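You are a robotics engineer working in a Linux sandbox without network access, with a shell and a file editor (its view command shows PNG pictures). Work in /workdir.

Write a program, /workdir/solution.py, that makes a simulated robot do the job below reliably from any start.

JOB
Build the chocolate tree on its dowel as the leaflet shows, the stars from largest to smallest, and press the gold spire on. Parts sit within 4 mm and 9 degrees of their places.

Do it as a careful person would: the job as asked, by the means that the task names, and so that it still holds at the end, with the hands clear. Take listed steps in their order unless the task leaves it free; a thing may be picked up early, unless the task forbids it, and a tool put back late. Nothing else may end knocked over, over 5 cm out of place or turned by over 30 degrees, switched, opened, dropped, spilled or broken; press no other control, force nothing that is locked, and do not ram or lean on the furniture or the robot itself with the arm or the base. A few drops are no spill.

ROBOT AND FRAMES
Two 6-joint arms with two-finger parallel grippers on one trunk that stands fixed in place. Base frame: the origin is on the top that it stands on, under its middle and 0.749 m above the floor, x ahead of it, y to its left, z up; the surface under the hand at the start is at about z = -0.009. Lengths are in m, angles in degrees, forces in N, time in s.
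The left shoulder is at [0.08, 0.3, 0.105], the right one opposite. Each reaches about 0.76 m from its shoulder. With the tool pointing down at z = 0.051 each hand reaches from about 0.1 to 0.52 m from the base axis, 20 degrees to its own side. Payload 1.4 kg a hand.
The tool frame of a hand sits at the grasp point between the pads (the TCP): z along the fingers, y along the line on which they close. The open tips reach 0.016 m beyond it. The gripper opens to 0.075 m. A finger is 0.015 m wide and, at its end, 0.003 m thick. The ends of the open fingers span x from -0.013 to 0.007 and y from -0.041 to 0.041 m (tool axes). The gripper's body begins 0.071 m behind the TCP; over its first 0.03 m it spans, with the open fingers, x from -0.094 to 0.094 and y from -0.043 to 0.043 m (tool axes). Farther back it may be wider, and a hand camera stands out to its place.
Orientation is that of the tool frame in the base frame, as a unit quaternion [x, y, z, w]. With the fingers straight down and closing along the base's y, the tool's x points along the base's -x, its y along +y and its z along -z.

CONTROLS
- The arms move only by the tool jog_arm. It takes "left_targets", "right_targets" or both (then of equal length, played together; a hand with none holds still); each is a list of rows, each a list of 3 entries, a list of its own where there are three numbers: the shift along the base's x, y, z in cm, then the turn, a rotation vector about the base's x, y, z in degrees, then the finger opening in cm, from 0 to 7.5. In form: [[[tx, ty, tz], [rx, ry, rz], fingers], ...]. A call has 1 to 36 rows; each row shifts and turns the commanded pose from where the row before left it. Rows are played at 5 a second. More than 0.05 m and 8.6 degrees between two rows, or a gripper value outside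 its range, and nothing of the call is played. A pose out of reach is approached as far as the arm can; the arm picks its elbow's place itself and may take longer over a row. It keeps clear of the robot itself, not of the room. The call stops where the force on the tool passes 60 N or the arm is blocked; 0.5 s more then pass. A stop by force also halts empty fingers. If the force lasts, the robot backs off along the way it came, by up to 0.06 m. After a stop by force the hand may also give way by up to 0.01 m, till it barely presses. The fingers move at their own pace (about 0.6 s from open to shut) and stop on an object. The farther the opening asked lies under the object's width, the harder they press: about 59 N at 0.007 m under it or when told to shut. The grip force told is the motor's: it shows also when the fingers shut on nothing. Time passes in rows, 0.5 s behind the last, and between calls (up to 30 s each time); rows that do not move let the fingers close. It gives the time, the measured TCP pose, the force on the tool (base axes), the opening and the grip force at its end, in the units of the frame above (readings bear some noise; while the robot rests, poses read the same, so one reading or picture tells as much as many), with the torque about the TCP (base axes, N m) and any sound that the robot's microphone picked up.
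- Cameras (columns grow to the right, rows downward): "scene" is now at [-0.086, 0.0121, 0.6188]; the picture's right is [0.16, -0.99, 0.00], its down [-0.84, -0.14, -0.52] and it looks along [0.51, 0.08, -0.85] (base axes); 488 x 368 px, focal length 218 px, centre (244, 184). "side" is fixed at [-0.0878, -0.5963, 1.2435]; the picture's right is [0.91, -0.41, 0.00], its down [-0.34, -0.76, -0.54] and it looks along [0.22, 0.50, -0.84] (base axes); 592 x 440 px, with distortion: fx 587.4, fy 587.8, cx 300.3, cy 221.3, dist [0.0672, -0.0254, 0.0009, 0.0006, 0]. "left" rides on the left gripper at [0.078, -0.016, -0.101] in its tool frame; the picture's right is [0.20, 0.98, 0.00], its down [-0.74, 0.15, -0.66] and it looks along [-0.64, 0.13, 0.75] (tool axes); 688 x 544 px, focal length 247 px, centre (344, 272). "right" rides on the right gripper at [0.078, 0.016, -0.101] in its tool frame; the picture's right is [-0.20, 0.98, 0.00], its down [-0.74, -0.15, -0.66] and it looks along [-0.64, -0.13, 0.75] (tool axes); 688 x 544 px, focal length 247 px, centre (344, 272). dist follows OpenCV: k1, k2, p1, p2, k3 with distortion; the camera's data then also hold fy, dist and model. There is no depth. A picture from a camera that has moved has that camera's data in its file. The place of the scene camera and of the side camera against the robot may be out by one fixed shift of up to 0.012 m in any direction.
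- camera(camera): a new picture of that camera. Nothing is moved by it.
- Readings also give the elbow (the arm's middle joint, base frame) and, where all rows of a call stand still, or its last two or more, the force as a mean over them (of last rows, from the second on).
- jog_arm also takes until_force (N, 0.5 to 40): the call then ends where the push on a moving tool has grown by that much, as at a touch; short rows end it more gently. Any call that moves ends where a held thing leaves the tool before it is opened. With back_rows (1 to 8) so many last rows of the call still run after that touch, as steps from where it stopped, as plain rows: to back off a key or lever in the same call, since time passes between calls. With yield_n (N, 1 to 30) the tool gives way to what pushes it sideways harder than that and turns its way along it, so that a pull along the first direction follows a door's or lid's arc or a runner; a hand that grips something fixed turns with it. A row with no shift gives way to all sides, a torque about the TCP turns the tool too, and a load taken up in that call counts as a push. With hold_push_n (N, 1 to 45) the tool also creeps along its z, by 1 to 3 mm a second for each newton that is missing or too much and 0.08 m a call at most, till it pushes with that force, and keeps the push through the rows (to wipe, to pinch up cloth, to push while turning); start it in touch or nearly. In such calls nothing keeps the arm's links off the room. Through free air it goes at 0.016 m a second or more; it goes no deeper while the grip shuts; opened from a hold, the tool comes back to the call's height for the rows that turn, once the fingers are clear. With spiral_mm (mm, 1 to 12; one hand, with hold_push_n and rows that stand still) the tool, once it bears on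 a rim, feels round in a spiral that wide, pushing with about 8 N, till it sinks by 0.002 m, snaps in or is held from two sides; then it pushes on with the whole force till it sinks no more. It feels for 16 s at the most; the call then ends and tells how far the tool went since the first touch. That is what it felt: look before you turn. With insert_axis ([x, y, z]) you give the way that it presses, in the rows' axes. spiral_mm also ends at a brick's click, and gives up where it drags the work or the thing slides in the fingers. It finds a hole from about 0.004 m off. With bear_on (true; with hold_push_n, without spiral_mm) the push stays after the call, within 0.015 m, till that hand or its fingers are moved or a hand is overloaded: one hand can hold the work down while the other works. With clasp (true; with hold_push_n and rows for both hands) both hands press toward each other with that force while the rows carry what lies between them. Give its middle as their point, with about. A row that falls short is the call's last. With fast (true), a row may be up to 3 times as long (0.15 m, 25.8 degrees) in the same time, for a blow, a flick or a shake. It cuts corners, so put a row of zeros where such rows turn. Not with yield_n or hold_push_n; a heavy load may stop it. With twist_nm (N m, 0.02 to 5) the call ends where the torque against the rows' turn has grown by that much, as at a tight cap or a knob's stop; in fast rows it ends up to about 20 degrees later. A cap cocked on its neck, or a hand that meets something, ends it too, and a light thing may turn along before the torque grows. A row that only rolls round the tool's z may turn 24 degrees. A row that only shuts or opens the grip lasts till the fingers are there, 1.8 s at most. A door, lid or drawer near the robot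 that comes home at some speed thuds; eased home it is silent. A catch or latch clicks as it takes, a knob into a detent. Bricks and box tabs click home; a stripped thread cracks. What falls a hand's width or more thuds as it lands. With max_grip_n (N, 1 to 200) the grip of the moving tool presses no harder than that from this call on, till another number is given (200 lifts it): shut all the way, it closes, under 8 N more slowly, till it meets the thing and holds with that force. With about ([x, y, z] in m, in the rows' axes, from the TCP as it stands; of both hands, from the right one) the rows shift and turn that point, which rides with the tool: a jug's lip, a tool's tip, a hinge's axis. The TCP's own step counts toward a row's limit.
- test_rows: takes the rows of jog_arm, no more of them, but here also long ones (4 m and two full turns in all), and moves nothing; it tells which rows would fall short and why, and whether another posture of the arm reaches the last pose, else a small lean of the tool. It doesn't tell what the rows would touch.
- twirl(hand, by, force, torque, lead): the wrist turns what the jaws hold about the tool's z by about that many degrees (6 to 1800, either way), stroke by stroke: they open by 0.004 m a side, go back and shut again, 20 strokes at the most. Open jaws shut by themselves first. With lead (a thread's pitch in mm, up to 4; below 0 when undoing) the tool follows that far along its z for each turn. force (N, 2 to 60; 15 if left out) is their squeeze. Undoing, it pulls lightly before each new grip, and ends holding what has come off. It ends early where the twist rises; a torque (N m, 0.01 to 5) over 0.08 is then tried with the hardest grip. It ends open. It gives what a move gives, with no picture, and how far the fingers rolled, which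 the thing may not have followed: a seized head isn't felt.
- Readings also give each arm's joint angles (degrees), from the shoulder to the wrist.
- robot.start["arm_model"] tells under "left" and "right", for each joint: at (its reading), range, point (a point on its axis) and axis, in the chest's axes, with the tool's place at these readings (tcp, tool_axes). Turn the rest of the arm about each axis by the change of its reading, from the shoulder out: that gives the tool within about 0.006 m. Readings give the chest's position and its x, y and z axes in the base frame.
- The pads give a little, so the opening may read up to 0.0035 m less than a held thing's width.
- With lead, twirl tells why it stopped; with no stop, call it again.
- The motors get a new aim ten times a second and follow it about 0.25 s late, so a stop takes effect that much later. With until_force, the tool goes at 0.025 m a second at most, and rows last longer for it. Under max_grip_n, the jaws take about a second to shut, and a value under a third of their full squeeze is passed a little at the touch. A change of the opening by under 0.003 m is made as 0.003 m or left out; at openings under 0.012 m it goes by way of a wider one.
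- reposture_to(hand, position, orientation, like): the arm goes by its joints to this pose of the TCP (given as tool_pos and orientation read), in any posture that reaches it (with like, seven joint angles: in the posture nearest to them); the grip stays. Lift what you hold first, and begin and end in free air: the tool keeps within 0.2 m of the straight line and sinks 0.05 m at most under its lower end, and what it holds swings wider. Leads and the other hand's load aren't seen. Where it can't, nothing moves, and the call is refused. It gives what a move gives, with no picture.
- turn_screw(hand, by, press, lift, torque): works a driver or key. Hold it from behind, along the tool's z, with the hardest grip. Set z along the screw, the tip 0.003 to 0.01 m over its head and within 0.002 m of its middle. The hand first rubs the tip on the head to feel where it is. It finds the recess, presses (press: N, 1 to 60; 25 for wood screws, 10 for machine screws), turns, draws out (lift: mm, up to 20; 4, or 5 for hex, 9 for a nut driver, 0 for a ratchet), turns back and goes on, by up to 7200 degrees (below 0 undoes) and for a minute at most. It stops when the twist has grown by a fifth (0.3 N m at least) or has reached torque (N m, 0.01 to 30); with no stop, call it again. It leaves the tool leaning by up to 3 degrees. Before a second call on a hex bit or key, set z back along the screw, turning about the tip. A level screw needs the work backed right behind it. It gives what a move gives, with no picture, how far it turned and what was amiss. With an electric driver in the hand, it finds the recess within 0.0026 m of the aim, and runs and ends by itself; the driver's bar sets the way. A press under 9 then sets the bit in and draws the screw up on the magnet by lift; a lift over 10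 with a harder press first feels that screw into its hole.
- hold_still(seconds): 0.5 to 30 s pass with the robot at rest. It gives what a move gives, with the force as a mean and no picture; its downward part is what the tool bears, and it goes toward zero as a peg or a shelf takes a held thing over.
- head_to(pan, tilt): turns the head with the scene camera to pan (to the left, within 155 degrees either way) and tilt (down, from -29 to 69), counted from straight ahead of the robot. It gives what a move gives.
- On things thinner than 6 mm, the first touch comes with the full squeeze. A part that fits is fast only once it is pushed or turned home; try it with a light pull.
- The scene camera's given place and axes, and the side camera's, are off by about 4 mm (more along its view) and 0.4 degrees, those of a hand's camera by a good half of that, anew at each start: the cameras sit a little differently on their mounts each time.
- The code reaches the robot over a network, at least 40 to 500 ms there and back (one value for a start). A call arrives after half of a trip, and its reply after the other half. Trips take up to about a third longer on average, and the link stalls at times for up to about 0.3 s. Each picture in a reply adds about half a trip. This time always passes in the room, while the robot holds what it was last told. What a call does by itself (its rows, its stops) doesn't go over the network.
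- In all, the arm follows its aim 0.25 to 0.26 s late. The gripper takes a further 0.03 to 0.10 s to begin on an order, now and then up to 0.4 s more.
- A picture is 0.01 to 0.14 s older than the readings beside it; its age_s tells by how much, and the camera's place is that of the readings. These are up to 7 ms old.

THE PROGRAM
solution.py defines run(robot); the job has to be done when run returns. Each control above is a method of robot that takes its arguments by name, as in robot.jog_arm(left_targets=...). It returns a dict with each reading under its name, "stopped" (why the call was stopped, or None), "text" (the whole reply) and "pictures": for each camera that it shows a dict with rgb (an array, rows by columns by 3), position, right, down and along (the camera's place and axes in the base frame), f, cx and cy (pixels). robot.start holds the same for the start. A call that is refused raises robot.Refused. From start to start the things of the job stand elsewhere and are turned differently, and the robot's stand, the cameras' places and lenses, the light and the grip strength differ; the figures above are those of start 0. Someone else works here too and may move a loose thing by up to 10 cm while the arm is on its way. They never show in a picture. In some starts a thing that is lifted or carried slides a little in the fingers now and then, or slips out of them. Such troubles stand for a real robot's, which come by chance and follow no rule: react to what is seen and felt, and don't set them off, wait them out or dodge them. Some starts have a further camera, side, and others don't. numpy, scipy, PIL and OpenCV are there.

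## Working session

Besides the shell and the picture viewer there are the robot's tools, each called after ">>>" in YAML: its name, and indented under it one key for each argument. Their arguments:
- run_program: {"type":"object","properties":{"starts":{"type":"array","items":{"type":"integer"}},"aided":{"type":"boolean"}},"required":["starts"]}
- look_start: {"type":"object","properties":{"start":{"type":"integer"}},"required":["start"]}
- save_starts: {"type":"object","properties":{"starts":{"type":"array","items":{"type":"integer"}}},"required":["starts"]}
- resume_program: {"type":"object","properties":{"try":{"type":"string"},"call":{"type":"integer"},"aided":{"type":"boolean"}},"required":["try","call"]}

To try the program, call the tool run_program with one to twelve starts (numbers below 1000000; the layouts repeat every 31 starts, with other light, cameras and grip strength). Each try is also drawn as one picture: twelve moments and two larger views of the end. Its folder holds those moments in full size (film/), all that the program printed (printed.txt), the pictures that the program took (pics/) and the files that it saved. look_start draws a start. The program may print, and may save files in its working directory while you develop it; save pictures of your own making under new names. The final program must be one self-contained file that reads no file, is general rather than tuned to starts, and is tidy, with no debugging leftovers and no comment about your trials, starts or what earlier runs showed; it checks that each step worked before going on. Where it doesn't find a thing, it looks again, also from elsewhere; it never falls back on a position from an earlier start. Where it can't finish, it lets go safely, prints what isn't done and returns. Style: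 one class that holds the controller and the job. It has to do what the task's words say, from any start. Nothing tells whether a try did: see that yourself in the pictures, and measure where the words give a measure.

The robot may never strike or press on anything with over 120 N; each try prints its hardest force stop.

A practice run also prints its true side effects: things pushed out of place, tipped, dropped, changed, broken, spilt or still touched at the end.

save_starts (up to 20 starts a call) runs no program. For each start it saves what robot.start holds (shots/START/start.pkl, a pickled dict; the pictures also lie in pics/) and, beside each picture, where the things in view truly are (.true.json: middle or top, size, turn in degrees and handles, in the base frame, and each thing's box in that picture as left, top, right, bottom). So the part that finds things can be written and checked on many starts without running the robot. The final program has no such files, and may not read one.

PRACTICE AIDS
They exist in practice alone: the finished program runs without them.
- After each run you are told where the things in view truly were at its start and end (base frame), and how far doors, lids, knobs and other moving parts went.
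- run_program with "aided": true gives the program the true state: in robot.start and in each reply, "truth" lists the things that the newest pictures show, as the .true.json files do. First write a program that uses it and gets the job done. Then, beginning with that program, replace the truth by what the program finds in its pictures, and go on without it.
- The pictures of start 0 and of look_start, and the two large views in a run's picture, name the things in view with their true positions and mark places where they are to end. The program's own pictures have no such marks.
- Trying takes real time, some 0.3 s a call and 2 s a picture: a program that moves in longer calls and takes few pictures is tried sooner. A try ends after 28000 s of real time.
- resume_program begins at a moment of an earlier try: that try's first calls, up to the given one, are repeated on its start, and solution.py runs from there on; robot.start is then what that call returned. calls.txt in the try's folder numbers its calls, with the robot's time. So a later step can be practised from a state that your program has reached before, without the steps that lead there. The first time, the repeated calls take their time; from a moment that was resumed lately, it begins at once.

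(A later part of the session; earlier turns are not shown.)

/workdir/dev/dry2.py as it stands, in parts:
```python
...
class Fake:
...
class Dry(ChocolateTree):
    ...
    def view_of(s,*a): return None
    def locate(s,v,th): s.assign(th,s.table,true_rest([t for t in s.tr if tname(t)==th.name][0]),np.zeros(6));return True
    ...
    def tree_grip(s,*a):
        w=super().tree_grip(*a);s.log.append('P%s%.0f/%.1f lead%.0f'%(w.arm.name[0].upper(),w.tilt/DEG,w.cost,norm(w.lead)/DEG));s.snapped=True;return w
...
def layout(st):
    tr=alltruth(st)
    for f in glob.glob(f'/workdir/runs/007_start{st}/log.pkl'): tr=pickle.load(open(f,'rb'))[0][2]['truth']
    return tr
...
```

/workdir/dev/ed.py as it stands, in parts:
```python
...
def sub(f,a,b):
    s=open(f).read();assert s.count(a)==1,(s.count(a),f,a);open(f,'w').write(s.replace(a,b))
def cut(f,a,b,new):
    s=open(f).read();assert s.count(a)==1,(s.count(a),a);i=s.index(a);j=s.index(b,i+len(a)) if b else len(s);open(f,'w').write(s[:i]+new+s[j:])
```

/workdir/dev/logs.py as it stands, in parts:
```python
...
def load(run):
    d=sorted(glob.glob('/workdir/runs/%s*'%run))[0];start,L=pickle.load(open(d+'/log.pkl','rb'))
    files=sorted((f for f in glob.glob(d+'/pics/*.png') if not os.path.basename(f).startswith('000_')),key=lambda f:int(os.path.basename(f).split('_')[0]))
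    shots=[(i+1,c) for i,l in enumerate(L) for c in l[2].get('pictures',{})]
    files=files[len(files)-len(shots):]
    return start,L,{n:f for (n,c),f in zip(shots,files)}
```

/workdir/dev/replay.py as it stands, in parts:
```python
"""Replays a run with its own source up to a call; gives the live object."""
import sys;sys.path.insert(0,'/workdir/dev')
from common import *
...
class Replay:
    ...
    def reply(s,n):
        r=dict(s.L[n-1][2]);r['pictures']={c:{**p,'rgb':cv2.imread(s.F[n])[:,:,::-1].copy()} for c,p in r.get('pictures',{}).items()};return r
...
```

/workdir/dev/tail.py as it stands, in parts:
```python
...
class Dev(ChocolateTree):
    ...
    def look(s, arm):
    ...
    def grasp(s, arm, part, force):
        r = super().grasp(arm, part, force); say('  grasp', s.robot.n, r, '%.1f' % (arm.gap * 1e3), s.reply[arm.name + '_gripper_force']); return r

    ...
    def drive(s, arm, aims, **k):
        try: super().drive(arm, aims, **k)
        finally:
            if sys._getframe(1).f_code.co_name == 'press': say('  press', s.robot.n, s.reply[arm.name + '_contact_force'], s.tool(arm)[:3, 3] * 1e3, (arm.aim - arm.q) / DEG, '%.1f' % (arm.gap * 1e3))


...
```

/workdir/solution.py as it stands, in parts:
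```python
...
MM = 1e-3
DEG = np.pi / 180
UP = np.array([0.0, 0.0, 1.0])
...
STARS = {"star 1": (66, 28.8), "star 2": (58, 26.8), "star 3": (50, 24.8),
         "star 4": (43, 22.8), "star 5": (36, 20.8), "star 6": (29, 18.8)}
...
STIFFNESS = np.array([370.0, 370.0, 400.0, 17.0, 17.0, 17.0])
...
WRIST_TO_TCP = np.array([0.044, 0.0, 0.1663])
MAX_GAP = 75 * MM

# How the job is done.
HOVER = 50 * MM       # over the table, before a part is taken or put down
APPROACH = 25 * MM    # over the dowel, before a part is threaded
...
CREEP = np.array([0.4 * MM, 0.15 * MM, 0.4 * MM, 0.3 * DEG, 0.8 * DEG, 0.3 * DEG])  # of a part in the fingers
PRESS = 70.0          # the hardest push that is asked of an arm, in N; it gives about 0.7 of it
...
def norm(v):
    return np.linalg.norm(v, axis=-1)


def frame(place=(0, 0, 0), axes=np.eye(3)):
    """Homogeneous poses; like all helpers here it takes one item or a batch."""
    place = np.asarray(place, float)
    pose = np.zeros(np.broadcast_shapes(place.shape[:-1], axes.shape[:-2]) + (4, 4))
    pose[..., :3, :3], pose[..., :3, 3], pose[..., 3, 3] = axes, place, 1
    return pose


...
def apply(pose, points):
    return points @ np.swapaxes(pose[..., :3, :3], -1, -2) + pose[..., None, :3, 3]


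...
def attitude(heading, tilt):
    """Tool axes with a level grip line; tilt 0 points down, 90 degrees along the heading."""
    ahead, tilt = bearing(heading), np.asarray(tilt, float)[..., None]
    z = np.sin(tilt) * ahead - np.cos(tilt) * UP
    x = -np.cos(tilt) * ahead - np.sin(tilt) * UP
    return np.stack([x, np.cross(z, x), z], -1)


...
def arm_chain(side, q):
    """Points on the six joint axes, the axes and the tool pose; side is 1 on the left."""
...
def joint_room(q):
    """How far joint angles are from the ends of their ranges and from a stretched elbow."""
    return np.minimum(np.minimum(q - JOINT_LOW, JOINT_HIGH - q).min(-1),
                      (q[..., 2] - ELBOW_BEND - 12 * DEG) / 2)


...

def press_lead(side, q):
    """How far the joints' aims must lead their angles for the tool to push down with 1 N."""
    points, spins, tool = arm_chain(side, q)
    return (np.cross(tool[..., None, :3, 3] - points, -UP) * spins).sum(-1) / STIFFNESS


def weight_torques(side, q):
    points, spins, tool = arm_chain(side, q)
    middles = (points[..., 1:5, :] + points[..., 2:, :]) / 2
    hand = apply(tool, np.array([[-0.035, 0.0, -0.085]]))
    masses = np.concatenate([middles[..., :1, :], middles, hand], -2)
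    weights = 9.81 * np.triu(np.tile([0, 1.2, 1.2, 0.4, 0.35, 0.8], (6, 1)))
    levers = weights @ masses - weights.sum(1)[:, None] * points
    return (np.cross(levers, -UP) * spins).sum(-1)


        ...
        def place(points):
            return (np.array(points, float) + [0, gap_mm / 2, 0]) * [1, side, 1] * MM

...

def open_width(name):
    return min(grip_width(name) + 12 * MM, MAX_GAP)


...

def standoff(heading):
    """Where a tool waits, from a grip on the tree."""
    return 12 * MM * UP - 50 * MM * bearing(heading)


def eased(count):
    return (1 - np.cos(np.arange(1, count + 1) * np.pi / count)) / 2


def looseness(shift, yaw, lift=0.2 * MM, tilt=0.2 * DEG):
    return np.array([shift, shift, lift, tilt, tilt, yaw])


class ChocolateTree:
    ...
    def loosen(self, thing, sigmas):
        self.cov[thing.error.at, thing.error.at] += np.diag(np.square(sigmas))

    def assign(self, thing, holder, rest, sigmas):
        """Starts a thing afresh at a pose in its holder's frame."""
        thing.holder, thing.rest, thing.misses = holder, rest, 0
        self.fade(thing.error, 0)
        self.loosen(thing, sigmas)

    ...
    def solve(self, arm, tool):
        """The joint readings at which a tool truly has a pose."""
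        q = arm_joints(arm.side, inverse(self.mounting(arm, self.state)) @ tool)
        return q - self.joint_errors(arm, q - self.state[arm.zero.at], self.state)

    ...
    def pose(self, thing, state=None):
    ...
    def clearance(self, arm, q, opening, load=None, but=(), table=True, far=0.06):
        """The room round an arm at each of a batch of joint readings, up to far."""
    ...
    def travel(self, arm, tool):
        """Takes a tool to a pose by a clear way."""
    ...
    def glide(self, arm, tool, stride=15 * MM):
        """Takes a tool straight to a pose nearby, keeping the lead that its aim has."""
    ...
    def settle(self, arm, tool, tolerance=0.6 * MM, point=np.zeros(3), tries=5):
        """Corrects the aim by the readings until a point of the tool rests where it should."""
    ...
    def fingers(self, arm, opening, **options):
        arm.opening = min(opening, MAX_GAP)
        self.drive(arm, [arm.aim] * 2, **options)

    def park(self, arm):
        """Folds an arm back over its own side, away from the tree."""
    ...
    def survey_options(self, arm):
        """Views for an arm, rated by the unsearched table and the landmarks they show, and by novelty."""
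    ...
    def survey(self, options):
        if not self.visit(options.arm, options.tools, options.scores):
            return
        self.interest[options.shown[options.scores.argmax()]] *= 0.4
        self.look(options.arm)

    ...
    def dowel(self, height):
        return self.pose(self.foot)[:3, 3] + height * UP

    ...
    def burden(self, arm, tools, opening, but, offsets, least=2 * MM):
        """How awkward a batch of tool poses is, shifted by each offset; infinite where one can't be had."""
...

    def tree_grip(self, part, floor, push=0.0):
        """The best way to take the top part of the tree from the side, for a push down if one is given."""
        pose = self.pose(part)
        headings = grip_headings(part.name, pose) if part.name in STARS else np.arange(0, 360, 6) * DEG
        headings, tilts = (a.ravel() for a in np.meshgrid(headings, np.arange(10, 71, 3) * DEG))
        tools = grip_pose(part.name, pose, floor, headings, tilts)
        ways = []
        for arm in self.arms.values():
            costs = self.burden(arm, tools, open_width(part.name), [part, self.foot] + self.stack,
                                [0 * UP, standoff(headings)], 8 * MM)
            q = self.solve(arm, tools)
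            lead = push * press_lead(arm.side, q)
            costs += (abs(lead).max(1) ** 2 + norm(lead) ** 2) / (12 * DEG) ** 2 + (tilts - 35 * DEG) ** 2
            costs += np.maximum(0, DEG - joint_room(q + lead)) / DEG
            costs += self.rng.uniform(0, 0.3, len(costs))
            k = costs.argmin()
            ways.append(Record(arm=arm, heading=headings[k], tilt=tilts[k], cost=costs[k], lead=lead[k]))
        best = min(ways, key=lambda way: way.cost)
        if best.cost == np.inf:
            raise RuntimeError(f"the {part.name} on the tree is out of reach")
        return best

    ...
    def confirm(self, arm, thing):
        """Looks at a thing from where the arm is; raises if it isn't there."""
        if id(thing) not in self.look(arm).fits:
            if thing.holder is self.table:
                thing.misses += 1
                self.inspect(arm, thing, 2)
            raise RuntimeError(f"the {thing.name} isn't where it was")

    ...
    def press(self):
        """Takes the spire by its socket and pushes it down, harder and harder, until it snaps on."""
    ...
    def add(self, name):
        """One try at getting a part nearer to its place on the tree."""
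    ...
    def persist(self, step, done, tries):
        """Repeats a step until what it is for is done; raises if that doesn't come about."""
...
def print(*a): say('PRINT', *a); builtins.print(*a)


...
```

```bash
cd /workdir; cat src/e_job.py; cat dev/mk.sh dev/tail.py dev/x1.py dev/ed.py
```

```text
    # ------------------------------------------------------------ the steps of the job

    def confirm(self, arm, thing):
        """Looks at a thing from where the arm is; raises if it isn't there."""
        if id(thing) not in self.look(arm).fits:
            if thing.holder is self.table:
                thing.misses += 1
                self.inspect(arm, thing, 2)
            raise RuntimeError(f"the {thing.name} isn't where it was")

    def grasp(self, arm, part, force):
        """Shuts the fingers on a part; tells whether they found it as wide as it is."""
        self.fingers(arm, 0, max_grip_n=force)
        if -8 * MM < arm.gap - grip_width(part.name) < (9 if part.name == "spire" else 3) * MM:
            return True
        self.fingers(arm, open_width(part.name))
        return False

    def take_over(self, arm, part, held):
        """Notes a part as held; the fingers have centred it, and may have turned it if it lay askew."""
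        skew = abs(held[1, 2])
        held[1, 3] = 0
        arm.load, arm.held_gap = part, arm.gap
        self.assign(part, arm, held, [MM, 0.5 * MM, MM, DEG + skew / 3, 1.5 * DEG, DEG + skew / 2])

    def pick(self, part, way):
        """Takes a part from the table and lifts it."""
        arm, name = way.arm, part.name

        def goal(lift):
            return grip_pose(name, self.pose(part), self.level() + lift, way.heading, way.tilt)

        arm.opening = open_width(name) + 20 * MM * way.skew
        self.travel(arm, goal(way.hover))
        planned = goal(0)
        self.confirm(arm, part)
        room = self.clearance(arm, self.solve(arm, goal(0))[None], arm.opening, None, [part], False)[0]
        if norm(goal(0)[:3, 3] - planned[:3, 3]) > 15 * MM or room < 0:
            raise RuntimeError(f"things have moved round the {name}")
        above = (25 * MM if name == "spire" else part.shape.height) + 3 * MM
        self.glide(arm, goal(above))
        self.settle(arm, goal(above), MM)
        self.confirm(arm, part)
        self.settle(arm, goal(above))
        self.glide(arm, goal(MM), 8 * MM)
        self.settle(arm, goal(0), 0.8 * MM, tries=3)
        held = inverse(self.tool(arm)) @ self.pose(part)
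        taken = self.grasp(arm, part, 25 if name in ("ring", "trunk") else 40)
        if taken:
            self.take_over(arm, part, held)
        self.glide(arm, moved(self.tool(arm), way.hover * UP))
        if not taken:
            self.loosen(part, looseness(3 * MM, 5 * DEG * (name in STARS or name == "spire")))
            raise RuntimeError(f"the grip on the {name} went wrong")
        self.look(arm)

    def release(self, arm, holder, rest, sigmas):
        part, arm.load = arm.load, None
        self.assign(part, holder, rest, sigmas)
        self.fingers(arm, open_width(part.name))

    def put_down(self, arm, spots=()):
        """Lays the held part on the table, on one of some spots or else on the best that is free."""
        part, known = arm.load, {}
        options = []
        for spot in list(spots) + list(self.free_spots(part)[:60]):
            options.append((*self.relay(arm, part, self.held_pose(part), spot, known), spot))
            cost, heading, spot = min(options, key=lambda option: option[0])
            if cost < (20 if len(options) > 8 or len(options) == len(spots) else 0):
                break
        if cost == np.inf:
            raise RuntimeError(f"no spot is free for the {part.name}")

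        def goal(lift):
            return resting_pose(part.name, self.held_pose(part), spot + (self.level() + lift) * UP, heading)

        self.travel(arm, goal(HOVER))
        self.loosen(part, CREEP)
        self.look(arm)
        if self.clearance(arm, self.solve(arm, goal(0))[None], open_width(part.name), part, (), False)[0] < 2 * MM:
            raise RuntimeError(f"the spot for the {part.name} isn't free")
        self.glide(arm, goal(5 * MM))
        self.settle(arm, goal(0.3 * MM), MM, tries=3)
        pose = self.pose(part)
        self.release(arm, self.table, lying(part.name, middle(part.name, pose) * [1, 1, 0], yaw_of(part.name, pose)),
                     looseness(2 * MM, 3 * DEG * (part.name not in ("ring", "trunk"))))
        self.glide(arm, moved(self.tool(arm), HOVER * UP))
        self.confirm(arm, part)

    def offset(self, part):
        """Where a held part's hole is, from the dowel's tip."""
        return self.pose(part)[:3, 3] - self.dowel(DOWEL_TOP)

    def thread(self, arm):
        """Sets the held part on the dowel, lowers it and lets it go."""
        part = arm.load
        _, first, last = self.threading(arm, part, self.held_pose(part))
        entry = 4 * MM if part.name == "spire" else 7 * MM

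        def goal(height):
            held = self.held_pose(part)
            tool = upright_pose(held, self.dowel(height), last, self.due_yaw(part.name))
            twist = np.interp(height, [self.lowest(part, held), DOWEL_TOP - entry], [0, first - last])
            return tool @ held @ frame(axes=turn(twist * UP)) @ inverse(held)

        def go(height, tolerance=0.5 * MM, tries=5):
            self.glide(arm, goal(height), 10 * MM)
            self.settle(arm, goal(height), tolerance, self.held_pose(part)[:3, 3], tries)

        self.travel(arm, goal(DOWEL_TOP + APPROACH))
        self.loosen(part, CREEP)
        self.confirm(arm, self.foot)
        mate = self.watch(arm)
        for _ in range(4):
            for _ in range(3):
                go(DOWEL_TOP + 4 * MM)
                for viewer in filter(None, (mate, arm)):
                    self.look(viewer)
                if norm(self.offset(part)[:2]) < 1.2 * MM:
                    break
            self.settle(arm, goal(DOWEL_TOP + 4 * MM), 0.5 * MM, self.held_pose(part)[:3, 3])
            self.glide(arm, goal(DOWEL_TOP - entry), 4 * MM)
            self.loosen(part, 2 * CREEP)
            self.loosen(self.foot, looseness(0.7 * MM, 0, 0, 0))
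            self.look(arm)
            if self.offset(part)[2] < -entry / 2:
                break
        else:
            go(DOWEL_TOP + APPROACH, 3 * MM)
            raise RuntimeError(f"the {part.name} didn't go onto the dowel")
        lowest = max(self.seat() + 1.5 * MM, self.lowest(part, self.held_pose(part)))
        now = DOWEL_TOP + self.offset(part)[2]
        for height in np.linspace(now, lowest, int(max(now - lowest, 0) / (30 * MM)) + 2)[1:]:
            go(height, 1.2 * MM, 2)
            if DOWEL_TOP + self.offset(part)[2] > height + 5 * MM:
                break
        self.leave_on_dowel(arm)

    def leave_on_dowel(self, arm):
        part = arm.load
        seated = inverse(self.pose(self.foot)) @ self.pose(part)
        loose = part.name == "spire"
        self.release(arm, self.foot, frame((self.seat() + 2 * MM * loose) * UP, turn(heading_of(seated[:3, 0]) * UP)),
                     looseness(0.3 * MM, 3 * DEG, (0.3 + loose) * MM, (0.3 + loose) * DEG))
        self.stack.append(part)
        self.loosen(self.foot, looseness(1.5 * MM, DEG, 0, 0))
        self.withdraw(arm)
        if id(part) not in self.look(arm).fits and not self.inspect(arm, part):
            print(f"The {part.name} isn't seen on the tree.")

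    def withdraw(self, arm):
        """Takes open fingers away from the tree."""
        self.glide(arm, moved(self.tool(arm), 3 * MM * UP))
        tool = self.tool(arm)
        back = np.cross(UP, tool[:3, 1])
        ways = [way * back + rise * UP for way, rise in ((0.06, 0.05), (0.06, 0.02), (0.04, 0.02), (0.02, 0.05))]
        for shift in ways:
            q = self.solve(arm, moved(tool, shift))
            if joint_room(q) > 2 * DEG and self.clearance(arm, q[None], arm.opening, None, [self.foot])[0] > 3 * MM:
                return self.glide(arm, moved(tool, shift))

    def press(self):
        """Takes the spire by its socket and pushes it down, harder and harder, until it snaps on."""
        spire = self.stack[-1]
        for arm in self.arms.values():
            self.park(arm)

        def floor():
            return self.pose(spire)[2, 3] + MM

        way = self.tree_grip(spire, floor(), PRESS)
        arm = way.arm

        def goal():
            return grip_pose("spire", self.pose(spire), floor(), way.heading, way.tilt)

        arm.opening = 45 * MM
        self.travel(arm, moved(goal(), standoff(way.heading)))
        self.confirm(arm, spire)
        self.glide(arm, goal(), 8 * MM)
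        self.settle(arm, goal(), MM)
        self.look(arm)
        self.settle(arm, goal())
        if self.grasp(arm, spire, 60):
            rest = arm.aim
            lead, forces = press_lead(arm.side, arm.q), np.arange(0, PRESS + 1, 5)
            try:
                for force in forces[1:]:
                    self.drive(arm, [rest + force * lead] * 2)
                    if self.snapped or self.reply[arm.name + "_contact_force"][2] > 52:
                        break
            finally:
                self.drive(arm, arm.aim + np.outer(eased(8), arm.q - arm.aim))
                self.fingers(arm, 45 * MM)
        self.loosen(spire, looseness(0, 0, 2 * MM, DEG))
        self.loosen(self.foot, looseness(1.5 * MM, DEG, 0, 0))
        self.withdraw(arm)
        self.look(arm)

    def next_part(self, name):
        """The part of a kind that lies nearest to the tree, if one is known."""
        loose = [t for t in self.parts if t.name == name and t.holder is self.table]
        return min(loose, key=lambda t: norm(self.pose(t)[:3, 3] - self.dowel(0)), default=None)

    def add(self, name):
        """One try at getting a part nearer to its place on the tree."""
        arm = next((arm for arm in self.arms.values() if arm.load), None)
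        spots = []
        if arm is None:
            part = self.search(lambda: self.next_part(name))
            if part is None:
                raise RuntimeError(f"the {name} can't be found")
            for arm in self.arms.values():
                self.park(arm)
            way = self.plan(part)
            arm, spots = way.arm, way.spots
            self.pick(part, way)
        if spots or self.threading(arm, arm.load, self.held_pose(arm.load))[0] == np.inf:
            self.put_down(arm, spots)
        else:
            self.thread(arm)

    def get_bearings(self):
        view = self.view_of(self.robot.start["pictures"]["scene"], None)
        for thing in (self.foot, self.leaflet):
            if not self.locate(view, thing) and not self.overview(thing):
                raise RuntimeError(f"the {thing.name} can't be found")
        self.territory.append(self.dowel(0))
        for arm in self.arms.values():
            self.park(arm)
        for arm in self.arms.values():
            for _ in range(6):
                self.survey(self.survey_options(arm))
            self.park(arm)
        self.search(lambda: len(self.known()) == len(self.things), 8)

    def persist(self, step, done, tries):
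        """Repeats a step until what it is for is done; raises if that doesn't come about."""
        for _ in range(tries):
            if done():
                return
            try:
                step()
            except RuntimeError as trouble:
                print(f"Trouble: {trouble}.")
        if not done():
            raise RuntimeError("a step failed again and again")

    def run(self):
        self.get_bearings()
        for count, name in enumerate(ORDER):
            self.persist(lambda: self.add(name), lambda: len(self.stack) > count, 8)
        self.persist(self.press, lambda: self.snapped, 3)
        for arm in self.arms.values():
            self.park(arm)


def run(robot):
    ChocolateTree(robot).run()
#!/bin/sh
cd /workdir; cat src/*.py > solution.py; [ "$1" = final ] || cat dev/tail.py >> solution.py; python -m py_compile solution.py && wc -l solution.py


# ======================================================== development only
import pickle as _pk, traceback as _tb, time as _time
np.set_printoptions(precision=1, suppress=True, linewidth=200)


class Spy:
    def __init__(s, r):
        s.r, s.start, s.Refused, s.log, s.truth = r, r.start, getattr(r, 'Refused', Exception), [], r.start.get('truth')
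        s.n = 0

    def __getattr__(s, name):
        def call(**k):
            s.n += 1
            try:
                r = getattr(s.r, name)(**k)
            except s.Refused as e:
                s.log.append((name, k, {'refused': str(e)})); raise
            s.log.append((name, k, {**r, 'pictures': {c: {a: b for a, b in p.items() if a != 'rgb'} for c, p in r.get('pictures', {}).items()}}))
            if name == 'camera': s.truth = r.get('truth')
            t = r['text']
            if r.get('stopped') or 'heard' in t: say('   !', s.n, r.get('stopped'), [l for l in t.split('\n') if 'heard' in l])
            return r
        return call


_LOG = []
def say(*a): _LOG.append(' '.join(map(str, a)))


def _tname(t):
    n = t['name']
    return 'star %d' % (1 + int(np.argmin([abs(s[0] * 2e-3 - t['size'][0]) for s in STARS.values()]))) if 'star' in n else n.split()[-1]


class Dev(ChocolateTree):
    def tr(s, th):
        c = middle(th.name, s.pose(th)); C = [t for t in s.robot.truth or [] if _tname(t) == th.name]
        return min(C, key=lambda t: norm(c - t['centre'])) if C else None

    def look(s, arm):
        v = super().look(arm); who = sys._getframe(1).f_code.co_name
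        o = ['  look', s.robot.n, arm.name[0], who, 'fits', len(v.fits), 'known', len(s.known())]
        for th in [a.load for a in s.arms.values() if a.load] + [s.foot] * (who in ('thread', 'leave_on_dowel', 'press') or any(a.load for a in s.arms.values())) + s.stack[-1:] * (who in ('leave_on_dowel', 'press')) + [t for t in [s.target] if t and t.holder is s.table]:
            f = v.fits.get(id(th)); o += ['|', th.name, 'q%.2f n%d' % (f.quality, len(f.outline.uv)) if f else 'MISS']
            t = s.tr(th)
            if t: o += [(middle(th.name, s.pose(th)) - t['centre']) * 1e3, 'tilt%d' % t['tilt']] + (['yaw%.0f' % wrap(yaw_of(th.name, s.pose(th)) / DEG - t['yaw'], 60)] if th.name in STARS else [])
        for a in s.arms.values():
            if a.load and who == 'thread':
                o += ['| off', s.offset(a.load) * 1e3]; t, f = s.tr(a.load), s.tr(s.foot)
                if t and f: o += ['true', (np.subtract(t['centre'], f['centre']) - UP * (a.load.shape.height / 2 + .103)) * 1e3]
        say(*o); return v
    target = None

    def plan(s, part):
        s.target = part; w = super().plan(part)
        say('PLAN', s.robot.n, 't%.0f' % s.reply['clock'], part.name, w.arm.name, 'h%.0f a%.0f cost %.1f' % (w.heading / DEG, w.tilt / DEG, w.cost), 'relay' * len(w.spots), s.pose(part)[:2, 3] * 100); return w

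    def grasp(s, arm, part, force):
        r = super().grasp(arm, part, force); say('  grasp', s.robot.n, r, '%.1f' % (arm.gap * 1e3), s.reply[arm.name + '_gripper_force']); return r

    def forget(s, th): say('  FORGET', s.robot.n, th.name); super().forget(th)

    def drive(s, arm, aims, **k):
        try: super().drive(arm, aims, **k)
        finally:
            if sys._getframe(1).f_code.co_name == 'press': say('  press', s.robot.n, s.reply[arm.name + '_contact_force'], s.tool(arm)[:3, 3] * 1e3, (arm.aim - arm.q) / DEG, '%.1f' % (arm.gap * 1e3))


import sys, builtins
def print(*a): say('PRINT', *a); builtins.print(*a)


def run(robot):
    spy = Spy(robot); t0 = _time.process_time()
    try:
        J = Dev(spy); J.run()
    except Exception:
        say(_tb.format_exc()); builtins.print(_tb.format_exc()[-700:])
    finally:
        builtins.print('stack', len(J.stack), 'snapped', J.snapped, 'calls', spy.n, 'pics', sum(l[0] == 'camera' for l in spy.log), 'clock', J.reply['clock'], 'cpu %.0f' % (_time.process_time() - t0))
        _pk.dump((spy.start, spy.log), open('log.pkl', 'wb')); open('dev.txt', 'w').write('\n'.join(_LOG) + '\n')

class Dev(Dev):
    def run(s):
        view = s.view_of(s.robot.start["pictures"]["scene"], None)
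        for thing in (s.foot, s.leaflet): s.locate(view, thing)
        for arm in s.arms.values(): s.park(arm)
        for arm in s.arms.values():
            for _ in range(4): s.survey(s.survey_options(arm))
            s.park(arm)
        part = s.search(lambda: s.next_part('spire'))
        for arm in s.arms.values(): s.park(arm)
        way = min(s.grips(part, s.pose(part)), key=lambda w: w.cost + 3 * w.tilt ** 2); s.target = part
        print('tilt', way.tilt / DEG, way.skew)
        s.pick(part, way)

    def grasp(s, arm, part, force):
        o = []
        for f in (4, 7, 10, 13, 16, 20, 25, 30, 40, 50, 60):
            s.fingers(arm, 0, max_grip_n=f); s.fingers(arm, 0)
            o.append('%d:%.1f/%.1f' % (f, s.reply[arm.name + '_gripper_force'], arm.gap * 1e3))
            if arm.gap < 19 * MM: break
        print(*o); return True
A,B,C,D,E=['/workdir/src/'+n for n in('a_head.py','b_mind.py','c_move.py','d_plan.py','e_job.py')]
def sub(f,a,b):
    s=open(f).read();assert s.count(a)==1,(s.count(a),f,a);open(f,'w').write(s.replace(a,b))
def cut(f,a,b,new):
    s=open(f).read();assert s.count(a)==1,(s.count(a),a);i=s.index(a);j=s.index(b,i+len(a)) if b else len(s);open(f,'w').write(s[:i]+new+s[j:])
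```

```bash
cd /workdir; cat > /tmp/e1.py <<'EOF'
import sys; sys.path.insert(0,'/workdir/dev')
from ed import *
sub(A,'''MAX_GAP = 75 * MM
''','''MAX_GAP = 75 * MM
FLAT = np.array([6.3, 7.5, -30]) * MM  # a point on the flat back of a shut finger
''')
cut(A,'def press_lead(side, q):','def weight_torques','''def press_lead(side, q):
    """How far the joints' aims must lead their angles for a finger's flat to push down with 1 N."""
    points, spins, tool = arm_chain(side, q)
    return (np.cross(apply(tool, FLAT[None]) - points, -UP) * spins).sum(-1) / STIFFNESS


''')
cut(A,'def standoff(heading):','def eased','''def pressing_pose(place, heading):
    """The tool pose that has the flat of a finger level on a place."""
    axes = attitude(heading, 90 * DEG)
    return frame(place - axes @ FLAT, axes)


''')
sub(A,'''def open_width(name):''','''def grip_force(name):
    """In N; the spire is hollow."""
    return 8 if name == "spire" else 40 if name in STARS else 25


def open_width(name):''')
cut(D,'    def tree_grip(self',None,'''    def pressing(self, tip):
        """The arm and heading for a push down on a place: the soft wrist should have a short lever."""
        headings = np.arange(0, 360, 3) * DEG
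        tools = pressing_pose(tip, headings)
        ways = []
        for arm in self.arms.values():
            costs = self.burden(arm, tools, 0, self.stack[-1:], [0 * UP, APPROACH * UP], 8 * MM)
            q = self.solve(arm, tools)
            lead = PRESS * press_lead(arm.side, q)
            costs += (norm(lead) / (10 * DEG)) ** 2 + np.maximum(0, DEG - joint_room(q + lead)) / DEG
            costs += self.rng.uniform(0, 0.3, len(costs))
            ways.append((costs.min(), arm, headings[costs.argmin()]))
        cost, arm, heading = min(ways, key=lambda way: way[0])
        if cost == np.inf:
            raise RuntimeError("the top of the tree is out of reach")
        return arm, heading
''')
cut(E,'    def press(self):','    def next_part','''    def press(self):
        """Lays the flat of a finger on the spire's tip and bears down, ever harder, until it snaps on."""
        spire = self.stack[-1]
        for arm in self.arms.values():
            self.park(arm)

        def tip():
            return apply(self.pose(spire), spire.shape.height * UP[None])[0]

        def goal(lift):
            return pressing_pose(tip() + lift * UP, heading)

        arm, heading = self.pressing(tip())
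        self.fingers(arm, 0, max_grip_n=40)
        self.travel(arm, goal(APPROACH))
        self.confirm(arm, spire)
        self.glide(arm, goal(6 * MM), 8 * MM)
        self.settle(arm, goal(6 * MM), MM, FLAT)
        self.confirm(arm, spire)
        self.settle(arm, goal(6 * MM), MM, FLAT)
        self.glide(arm, goal(0), 3 * MM)
        rest, lead = arm.aim, press_lead(arm.side, arm.q)
        try:
            for force in np.arange(4, PRESS + 1, 4):
                self.drive(arm, [rest + force * lead] * 2)
                if self.snapped or self.reply[arm.name + "_contact_force"][2] > 52:
                    break
        finally:
            self.drive(arm, arm.aim + np.outer(eased(10), rest - 5 * lead - arm.aim))
            self.glide(arm, goal(APPROACH))
        self.loosen(spire, looseness(0, 0, 2 * MM, DEG))
        self.loosen(self.foot, looseness(1.5 * MM, DEG, 0, 0))
        self.look(arm)

''')
sub(E,'''    def grasp(self, arm, part, force):
        """Shuts the fingers on a part; tells whether they found it as wide as it is."""
        self.fingers(arm, 0, max_grip_n=force)
''','''    def grasp(self, arm, part):
        """Shuts the fingers on a part; tells whether they found it as wide as it is."""
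        self.fingers(arm, 0, max_grip_n=grip_force(part.name))
        for _ in range(4):
            gap = arm.gap
            self.fingers(arm, 0)
            if gap - arm.gap < 0.5 * MM:
                break
''')
sub(E,'''self.grasp(arm, part, 25 if name in ("ring", "trunk") else 40)''','''self.grasp(arm, part)''')
sub(E,'''        self.loosen(part, CREEP)
        self.confirm(arm, self.foot)
''','''        self.loosen(part, CREEP)
        self.look(arm)
''')
sub('/workdir/dev/tail.py','''    def grasp(s, arm, part, force):
        r = super().grasp(arm, part, force);''','''    def grasp(s, arm, part):
        r = super().grasp(arm, part);''')
EOF
python /tmp/e1.py
cat > dev/x2.py <<'EOF'

class Dev(Dev):
    def seat(s): return 0.192
    def run(s):
        view = s.view_of(s.robot.start["pictures"]["scene"], None)
        for thing in (s.foot, s.leaflet): s.locate(view, thing)
        for arm in s.arms.values(): s.park(arm)
        for arm in s.arms.values():
            for _ in range(4): s.survey(s.survey_options(arm))
            s.park(arm)
        s.persist(lambda: s.add('spire'), lambda: len(s.stack) > 0, 4)
        s.persist(s.press, lambda: s.snapped, 1)
        for arm in s.arms.values(): s.park(arm)
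EOF
dev/mk.sh; cat dev/x2.py >> solution.py; ls runs; cat dev/dry2.py | head -70
```

```text
1779 solution.py
003_start4
004_start8
005_start8
006_start8
007_start11
007_start25
007_start4
007_start8
008_start8
009_start8
010_start8
011_start8
012_start8
013_start8
014_start3
015_start13
015_start16
015_start3
015_start8
"""Kinematic dry run with perfect perception"""
from common import *
class Fake:
    def __init__(s,start): s.start=start;s.now={k:v for k,v in start.items() if k!='pictures'};s.now['text']='';s.n=0;s.rows=0;s.J=None
    def jog_arm(s,**k):
        s.now=dict(s.now);s.n+=1
        for h,sd in(('left',1),('right',-1)):
            for t,w,g in k.get(h+'_targets',[]):
                assert norm(t)<5 and norm(w)<8.6 and 0<=g<=7.5,(t,w,g);s.rows+=1
                s.now[h+'_tool_pos']=np.array(s.now[h+'_tool_pos'])+np.array(t)/100
                R=Rotation.from_rotvec(np.radians(w))*Rotation.from_quat(s.now[h+'_orientation']);s.now[h+'_orientation']=R.as_quat()
                s.now[h+'_finger_gap']=g/100 if g else grip_width(s.J.cur)-.002
        return s.now
    def test_rows(s,**k): s.n+=1;return dict(text='')
    def head_to(s,**k): return s.now
class Dry(ChocolateTree):
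    def look(s,arm):
        s.pics+=1;arm.views.append(arm.q)
        if len(arm.views)==2: s.reveal()
        return Record(fits={id(t):1 for t in s.things})
    def reveal(s):
        for t in s.tr:
            th=next((x for x in s.parts if x.name==tname(t) and x.holder is None),None)
            if th and not s.done: s.assign(th,s.table,true_rest(t),np.zeros(6));s.territory.append(th.rest[:3,3])
        s.done=1
    def view_of(s,*a): return None
    def locate(s,v,th): s.assign(th,s.table,true_rest([t for t in s.tr if tname(t)==th.name][0]),np.zeros(6));return True
    def plan(s,part):
        t0=time.time();s.cur=part.name;w=super().plan(part);s.log.append('%s%s%.0f/%.0f%s'%(part.name.replace('star ','s')[:2],w.arm.name[0].upper(),w.tilt/DEG,w.cost,'>' if w.spots else ''));s.tp+=time.time()-t0;return w
    def tree_grip(s,*a):
        w=super().tree_grip(*a);s.log.append('P%s%.0f/%.1f lead%.0f'%(w.arm.name[0].upper(),w.tilt/DEG,w.cost,norm(w.lead)/DEG));s.snapped=True;return w
    def watch(s,arm):
        m=super().watch(arm)
        if not m: s.log.append('nowatch')
        return m
def layout(st):
    tr=alltruth(st)
    for f in glob.glob(f'/workdir/runs/007_start{st}/log.pkl'): tr=pickle.load(open(f,'rb'))[0][2]['truth']
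    return tr
if __name__=='__main__':
  for st in [int(a) for a in sys.argv[1:]] or range(31):
    start=pickle.load(open(f'/workdir/shots/{st}/start.pkl','rb'));R=Fake(start);J=R.J=Dry(R);J.tr=layout(st);J.log=[];J.pics=J.tp=J.done=0;t0=time.time()
    try: J.run()
    except RuntimeError as e: print('FAIL',e)
    print(st,len(J.tr),'stack',len(J.stack),'%.0fs plan %.0fs calls %d rows %d pics %d'%(time.time()-t0,J.tp,R.n,R.rows,J.pics),*J.log,flush=True)
```

```bash
cd /workdir; cat > dev/dry3.py <<'EOF'
from dry2 import *
for st in range(31):
    start=pickle.load(open(f'/workdir/shots/{st}/start.pkl','rb'));R=Fake(start);J=R.J=Dry(R);J.tr=layout(st);J.log=[];J.pics=J.tp=J.done=0
    J.locate(None,J.foot);J.locate(None,J.leaflet);J.territory.append(J.dowel(0))
    for p in J.parts:
        J.assign(p,J.foot,frame(J.seat()*UP),np.zeros(6));J.stack.append(p)
    for a in J.arms.values(): J.park(a)
    tip=J.dowel(.262);arm,h=J.pressing(tip);q=J.solve(arm,pressing_pose(tip,h));l=40*press_lead(arm.side,q)
    print(st,J.dowel(0)[:2]*100,arm.name,'q',q/DEG,'lead40',l/DEG,'%.0f'%(1e3*norm(arm_chain(arm.side,q+l)[2][:3,3]-arm_chain(arm.side,q)[2][:3,3])),'room %.0f'%(1e3*J.clearance(arm,q[None],0,None,J.stack[-1:])[0]))
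EOF
cp solution.py /tmp/keep.py; dev/mk.sh final; cd dev; python dry3.py; cd ..; cp /tmp/keep.py solution.py
```

```text
1696 solution.py
0 [32.  11.8] left q [ 60.997 -17.343 131.131 -21.452 169.111   3.658] lead40 [ 0.     1.63   1.959 12.606  0.74   0.849] 43 room 24
1 [28.8 -2.8] right q [ 27.875  -6.7   124.891 -31.358  10.055   2.112] lead40 [ 0.     1.888  1.923 12.311  1.012 -0.892] 44 room 26
2 [34.3 17. ] left q [ 51.241 -17.847 131.421 -20.644 171.357   4.107] lead40 [ 0.     1.584  1.929 11.869  0.933  0.868] 40 room 26
3 [ 33.9 -12.5] right q [  7.862 -14.007 130.353 -27.835  10.968   0.533] lead40 [ 0.     1.708  1.946 12.603  0.474 -0.901] 44 room 27
4 [31.5 -6.8] right q [ 19.217  -7.951 125.99  -31.065   7.395   2.022] lead40 [ 0.     1.814  1.887 11.456  0.971 -0.895] 40 room 25
5 [28.9 -5.8] right q [ 22.73  -11.039 128.555 -30.741   7.91    2.222] lead40 [ 0.     1.738  1.898 11.618  1.034 -0.896] 40 room 25
6 [36.3 -2.6] left q [ 65.433  15.093  98.344 -18.546 173.582   6.418] lead40 [ 0.     2.479  1.899 11.171  1.559  0.826] 46 room 26
7 [41.  10.2] left q [ 49.655   3.549 113.084 -24.542 169.812   3.39 ] lead40 [ 0.     2.193  1.935 12.384  0.664  0.853] 48 room 24
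8 [ 49.3 -14.9] right q [  1.974  15.889  99.922 -27.05   11.14    0.102] lead40 [ 0.     2.558  1.952 12.68   0.394 -0.879] 54 room 23
9 [29.9  9.2] left q [ 67.303 -15.695 129.355 -19.498 172.452   5.541] lead40 [ 0.     1.626  1.914 11.526  1.325  0.843] 39 room 25
10 [ 33.1 -21.8] right q [-12.21  -25.897 137.355 -21.246   8.883  -1.13 ] lead40 [ 0.     1.382  1.939 11.935 -0.067 -0.902] 38 room 24
11 [19.6 -5.3] right q [ 32.897 -25.381 138.14  -26.47    9.06    2.728] lead40 [ 0.     1.393  1.937 11.978  1.188 -0.9  ] 38 room 24
12 [17.9  2.6] left q [ 94.462 -21.638 133.388 -19.148 169.589   4.356] lead40 [ 0.     1.519  1.963 12.502  0.825  0.798] 42 room 24
13 [24.1 -6.9] right q [ 24.605 -20.914 135.631 -28.476   6.79    2.803] lead40 [ 0.     1.467  1.897 11.248  1.207 -0.901] 36 room 25
14 [35.1  2.9] left q [ 63.536   3.506 112.495 -22.568 171.688   4.884] lead40 [ 0.     2.169  1.913 11.789  1.093  0.835] 45 room 26
15 [15.   3.8] right q [ 52.954  -7.962 126.105 -32.666  11.151   3.274] lead40 [ 0.     1.869  1.938 12.664  1.443 -0.873] 45 room 25
16 [34.6  9.1] left q [ 59.329  -7.305 123.252 -23.192 170.459   4.099] lead40 [ 0.     1.879  1.93  12.176  0.875  0.847] 44 room 23
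17 [37.1 -5.6] right q [ 18.065   4.499 114.07  -31.906   6.244   2.264] lead40 [ 0.     2.148  1.869 11.092  1.071 -0.886] 42 room 24
18 [35.1  9.8] left q [ 57.847  -8.035 124.079 -23.887 169.002   3.492] lead40 [ 0.     1.879  1.95  12.644  0.683  0.848] 46 room 26
19 [36.8 -4.1] right q [ 20.472   4.916 113.468 -31.304   8.648   1.832] lead40 [ 0.     2.197  1.903 11.868  0.935 -0.886] 46 room 24
20 [28.5 -1.2] left q [ 75.57    0.676 115.153 -22.119 171.695   5.304] lead40 [ 0.     2.089  1.915 11.799  1.18   0.817] 44 room 25
21 [16.9  6.7] left q [ 97.948 -33.633 139.529 -13.093 170.098   4.538] lead40 [ 0.     1.222  1.968 12.336  0.889  0.8  ] 39 room 26
22 [38.2  2.2] right q [ 27.877  16.084 100.137 -29.528  10.057   2.111] lead40 [ 0.     2.545  1.935 12.326  1.056 -0.875] 52 room 23
23 [36.1 -0.8] left q [ 64.617  11.463 103.129 -20.434 172.743   5.661] lead40 [ 0.     2.386  1.906 11.448  1.325  0.829] 46 room 25
24 [32.   5.3] left q [ 66.499  -5.603 121.399 -22.25  171.649   4.981] lead40 [ 0.     1.91   1.915 11.798  1.128  0.837] 42 room 27
25 [33.1 -8.2] left q [ 72.006  19.259  93.172 -19.219 171.155   4.879] lead40 [ 0.     2.635  1.938 11.987  1.021  0.809] 51 room 26
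26 [19.4 -7.9] right q [ 27.62  -33.172 141.714 -21.606   9.801   2.149] lead40 [ 0.     1.223  1.959 12.214  0.979 -0.908] 38 room 24
27 [29.2 -2.6] right q [ 27.854  -5.699 124.011 -31.488  10.034   2.115] lead40 [ 0.     1.915  1.922 12.305  1.015 -0.891] 44 room 25
28 [28.6 34.2] left q [ 26.422 -41.599 143.161  -9.239 173.516   3.13 ] lead40 [ 0.     0.988  1.918 11.143  0.743  0.914] 33 room 24
29 [37.7  0.9] left q [ 61.4     9.855 105.673 -23.199 169.558   3.814] lead40 [ 0.     2.383  1.945 12.483  0.739  0.831] 50 room 26
30 [36.9 -4.3] right q [ 20.12    4.971 113.424 -31.362   8.274   1.879] lead40 [ 0.     2.193  1.898 11.748  0.95  -0.886] 45 room 25
```

```bash
cd /workdir; cat > /tmp/e1.py <<'EOF'
import sys; sys.path.insert(0,'/workdir/dev')
from ed import *
sub(D,'''            costs += self.rng.uniform(0, 0.3, len(costs))
            ways.append((costs.min()''','''            costs += np.maximum(0, abs(q[:, 4] - np.pi / 2) - 73 * DEG) / DEG + self.rng.uniform(0, 0.3, len(costs))
            ways.append((costs.min()''')
EOF
python /tmp/e1.py; dev/mk.sh; cat dev/x2.py >> solution.py
```

```text
1779 solution.py
```

>>> run_program:
  starts: [3,8,16]
  aided: true

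```text
start 3: the program ran to its end; ended at 143 s after 97 calls; force stops 0; side effects: none; picture: runs/016_start3/film.png
truly, at the start (base frame, m): marble tree foot middle [0.339, -0.125, 0.095], turned -92.0 degrees; chocolate trunk middle [0.121, -0.177, 0.004], turned 58.0 degrees; chocolate star middle [0.473, -0.478, -0.003], turned -101.0 degrees; white chocolate ring middle [0.218, 0.24, -0.002], turned 20.0 degrees; chocolate star middle [0.254, 0.077, -0.003], turned 91.0 degrees; white chocolate ring middle [0.488, -0.138, -0.002], turned 82.0 degrees; chocolate star middle [0.378, 0.094, -0.003], turned 2.0 degrees; white chocolate ring middle [0.351, -0.335, -0.002], turned 93.0 degrees; chocolate star middle [0.231, -0.388, -0.003], turned -122.0 degrees; white chocolate ring middle [0.239, -0.239, -0.002], turned -73.0 degrees; chocolate star middle [0.405, 0.284, -0.003], turned 92.0 degrees; white chocolate ring middle [0.591, -0.202, -0.002], turned 39.0 degrees; chocolate star middle [0.447, -0.293, -0.003], turned -63.0 degrees; gold spire middle [0.234, -0.087, 0.005], turned -127.0 degrees; chocolate tree leaflet middle [0.664, 0.119, 0.124], turned -92.0 degrees
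truly, at the end (base frame, m): marble tree foot middle [0.339, -0.125, 0.095], turned -92.0 degrees; chocolate trunk middle [0.121, -0.177, 0.004], turned 58.0 degrees; chocolate star middle [0.473, -0.478, -0.003], turned -101.0 degrees; white chocolate ring middle [0.218, 0.24, -0.002], turned 20.0 degrees; chocolate star middle [0.254, 0.077, -0.003], turned 91.0 degrees; white chocolate ring middle [0.488, -0.138, -0.002], turned 82.0 degrees; chocolate star middle [0.378, 0.094, -0.003], turned 2.0 degrees; white chocolate ring middle [0.351, -0.335, -0.002], turned 93.0 degrees; chocolate star middle [0.231, -0.388, -0.003], turned -122.0 degrees; white chocolate ring middle [0.239, -0.239, -0.002], turned -73.0 degrees; chocolate star middle [0.405, 0.284, -0.003], turned 92.0 degrees; white chocolate ring middle [0.591, -0.202, -0.002], turned 39.0 degrees; chocolate star middle [0.447, -0.293, -0.003], turned -63.0 degrees; gold spire middle [0.339, -0.125, 0.218], turned -153.0 degrees
stack 1 snapped True calls 97 pics 19 clock 142.9 cpu 10

start 8: the program ran to its end; ended at 166 s after 99 calls; force stops 0; side effects: none; picture: runs/016_start8/film.png
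truly, at the start (base frame, m): marble tree foot middle [0.493, -0.149, 0.102], turned -22.0 degrees; chocolate trunk middle [0.212, 0.097, 0.012], turned -54.0 degrees; chocolate star middle [0.399, -0.431, 0.005], turned -133.0 degrees; white chocolate ring middle [0.259, 0.174, 0.006], turned 57.0 degrees; chocolate star middle [0.373, 0.047, 0.005], turned -101.0 degrees; white chocolate ring middle [0.374, 0.197, 0.006], turned 178.0 degrees; chocolate star middle [0.252, 0.392, 0.005], turned 38.0 degrees; white chocolate ring middle [0.248, -0.436, 0.006], turned 70.0 degrees; chocolate star middle [0.184, -0.084, 0.005], turned 85.0 degrees; white chocolate ring middle [0.29, -0.081, 0.006], turned -101.0 degrees; chocolate star middle [0.454, 0.277, 0.005], turned 65.0 degrees; white chocolate ring middle [0.483, 0.366, 0.006], turned 83.0 degrees; chocolate star middle [0.078, -0.129, 0.005], turned 34.0 degrees; gold spire middle [0.274, -0.295, 0.012], turned 178.0 degrees; chocolate tree leaflet middle [0.645, 0.195, 0.132], turned -93.0 degrees
truly, at the end (base frame, m): marble tree foot middle [0.493, -0.149, 0.102], turned -22.0 degrees; chocolate trunk middle [0.212, 0.097, 0.012], turned -54.0 degrees; chocolate star middle [0.399, -0.431, 0.005], turned -133.0 degrees; white chocolate ring middle [0.259, 0.174, 0.006], turned 57.0 degrees; chocolate star middle [0.373, 0.047, 0.005], turned -101.0 degrees; white chocolate ring middle [0.374, 0.197, 0.006], turned 178.0 degrees; chocolate star middle [0.252, 0.392, 0.005], turned 38.0 degrees; white chocolate ring middle [0.248, -0.436, 0.006], turned 70.0 degrees; chocolate star middle [0.184, -0.084, 0.005], turned 85.0 degrees; white chocolate ring middle [0.29, -0.081, 0.006], turned -101.0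 degrees; chocolate star middle [0.454, 0.277, 0.005], turned 65.0 degrees; white chocolate ring middle [0.483, 0.366, 0.006], turned 83.0 degrees; chocolate star middle [0.078, -0.129, 0.005], turned 34.0 degrees; gold spire middle [0.493, -0.149, 0.225], turned -162.0 degrees
stack 1 snapped True calls 99 pics 19 clock 166.2 cpu 10

start 16: the program ran to its end; ended at 139 s after 110 calls; force stops 0; side effects: none; picture: runs/016_start16/film.png
truly, at the start (base frame, m): marble tree foot middle [0.346, 0.091, 0.1], turned -81.0 degrees; chocolate trunk middle [0.224, 0.153, 0.01], turned 87.0 degrees; chocolate star middle [0.621, -0.132, 0.003], turned -111.0 degrees; white chocolate ring middle [0.265, 0.224, 0.004], turned 87.0 degrees; chocolate star middle [0.296, 0.379, 0.003], turned 35.0 degrees; white chocolate ring middle [0.448, -0.082, 0.004], turned 107.0 degrees; chocolate star middle [0.445, 0.291, 0.003], turned 94.0 degrees; white chocolate ring middle [0.296, -0.194, 0.004], turned 142.0 degrees; chocolate star middle [0.559, 0.034, 0.003], turned -51.0 degrees; white chocolate ring middle [0.365, -0.243, 0.004], turned 132.0 degrees; chocolate star middle [0.495, 0.422, 0.003], turned 114.0 degrees; white chocolate ring middle [0.373, -0.058, 0.004], turned -124.0 degrees; chocolate star middle [0.197, 0.057, 0.003], turned -111.0 degrees; gold spire middle [0.409, -0.148, 0.01], turned 120.0 degrees; chocolate tree leaflet middle [0.653, 0.313, 0.129], turned -93.0 degrees
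truly, at the end (base frame, m): marble tree foot middle [0.346, 0.091, 0.1], turned -81.0 degrees; chocolate trunk middle [0.224, 0.153, 0.01], turned 87.0 degrees; chocolate star middle [0.621, -0.132, 0.003], turned -111.0 degrees; white chocolate ring middle [0.265, 0.224, 0.004], turned 87.0 degrees; chocolate star middle [0.296, 0.379, 0.003], turned 35.0 degrees; white chocolate ring middle [0.448, -0.082, 0.004], turned 107.0 degrees; chocolate star middle [0.445, 0.291, 0.003], turned 94.0 degrees; white chocolate ring middle [0.296, -0.194, 0.004], turned 142.0 degrees; chocolate star middle [0.559, 0.034, 0.003], turned -51.0 degrees; white chocolate ring middle [0.365, -0.243, 0.004], turned 132.0 degrees; chocolate star middle [0.495, 0.422, 0.003], turned 114.0 degrees; white chocolate ring middle [0.373, -0.058, 0.004], turned -124.0 degrees; chocolate star middle [0.197, 0.057, 0.003], turned -111.0 degrees; gold spire middle [0.346, 0.091, 0.223], turned -136.0 degrees; chocolate tree leaflet middle [0.653, 0.313, 0.129], turned -93.0 degrees
stack 1 snapped True calls 110 pics 24 clock 139.4 cpu 12
```

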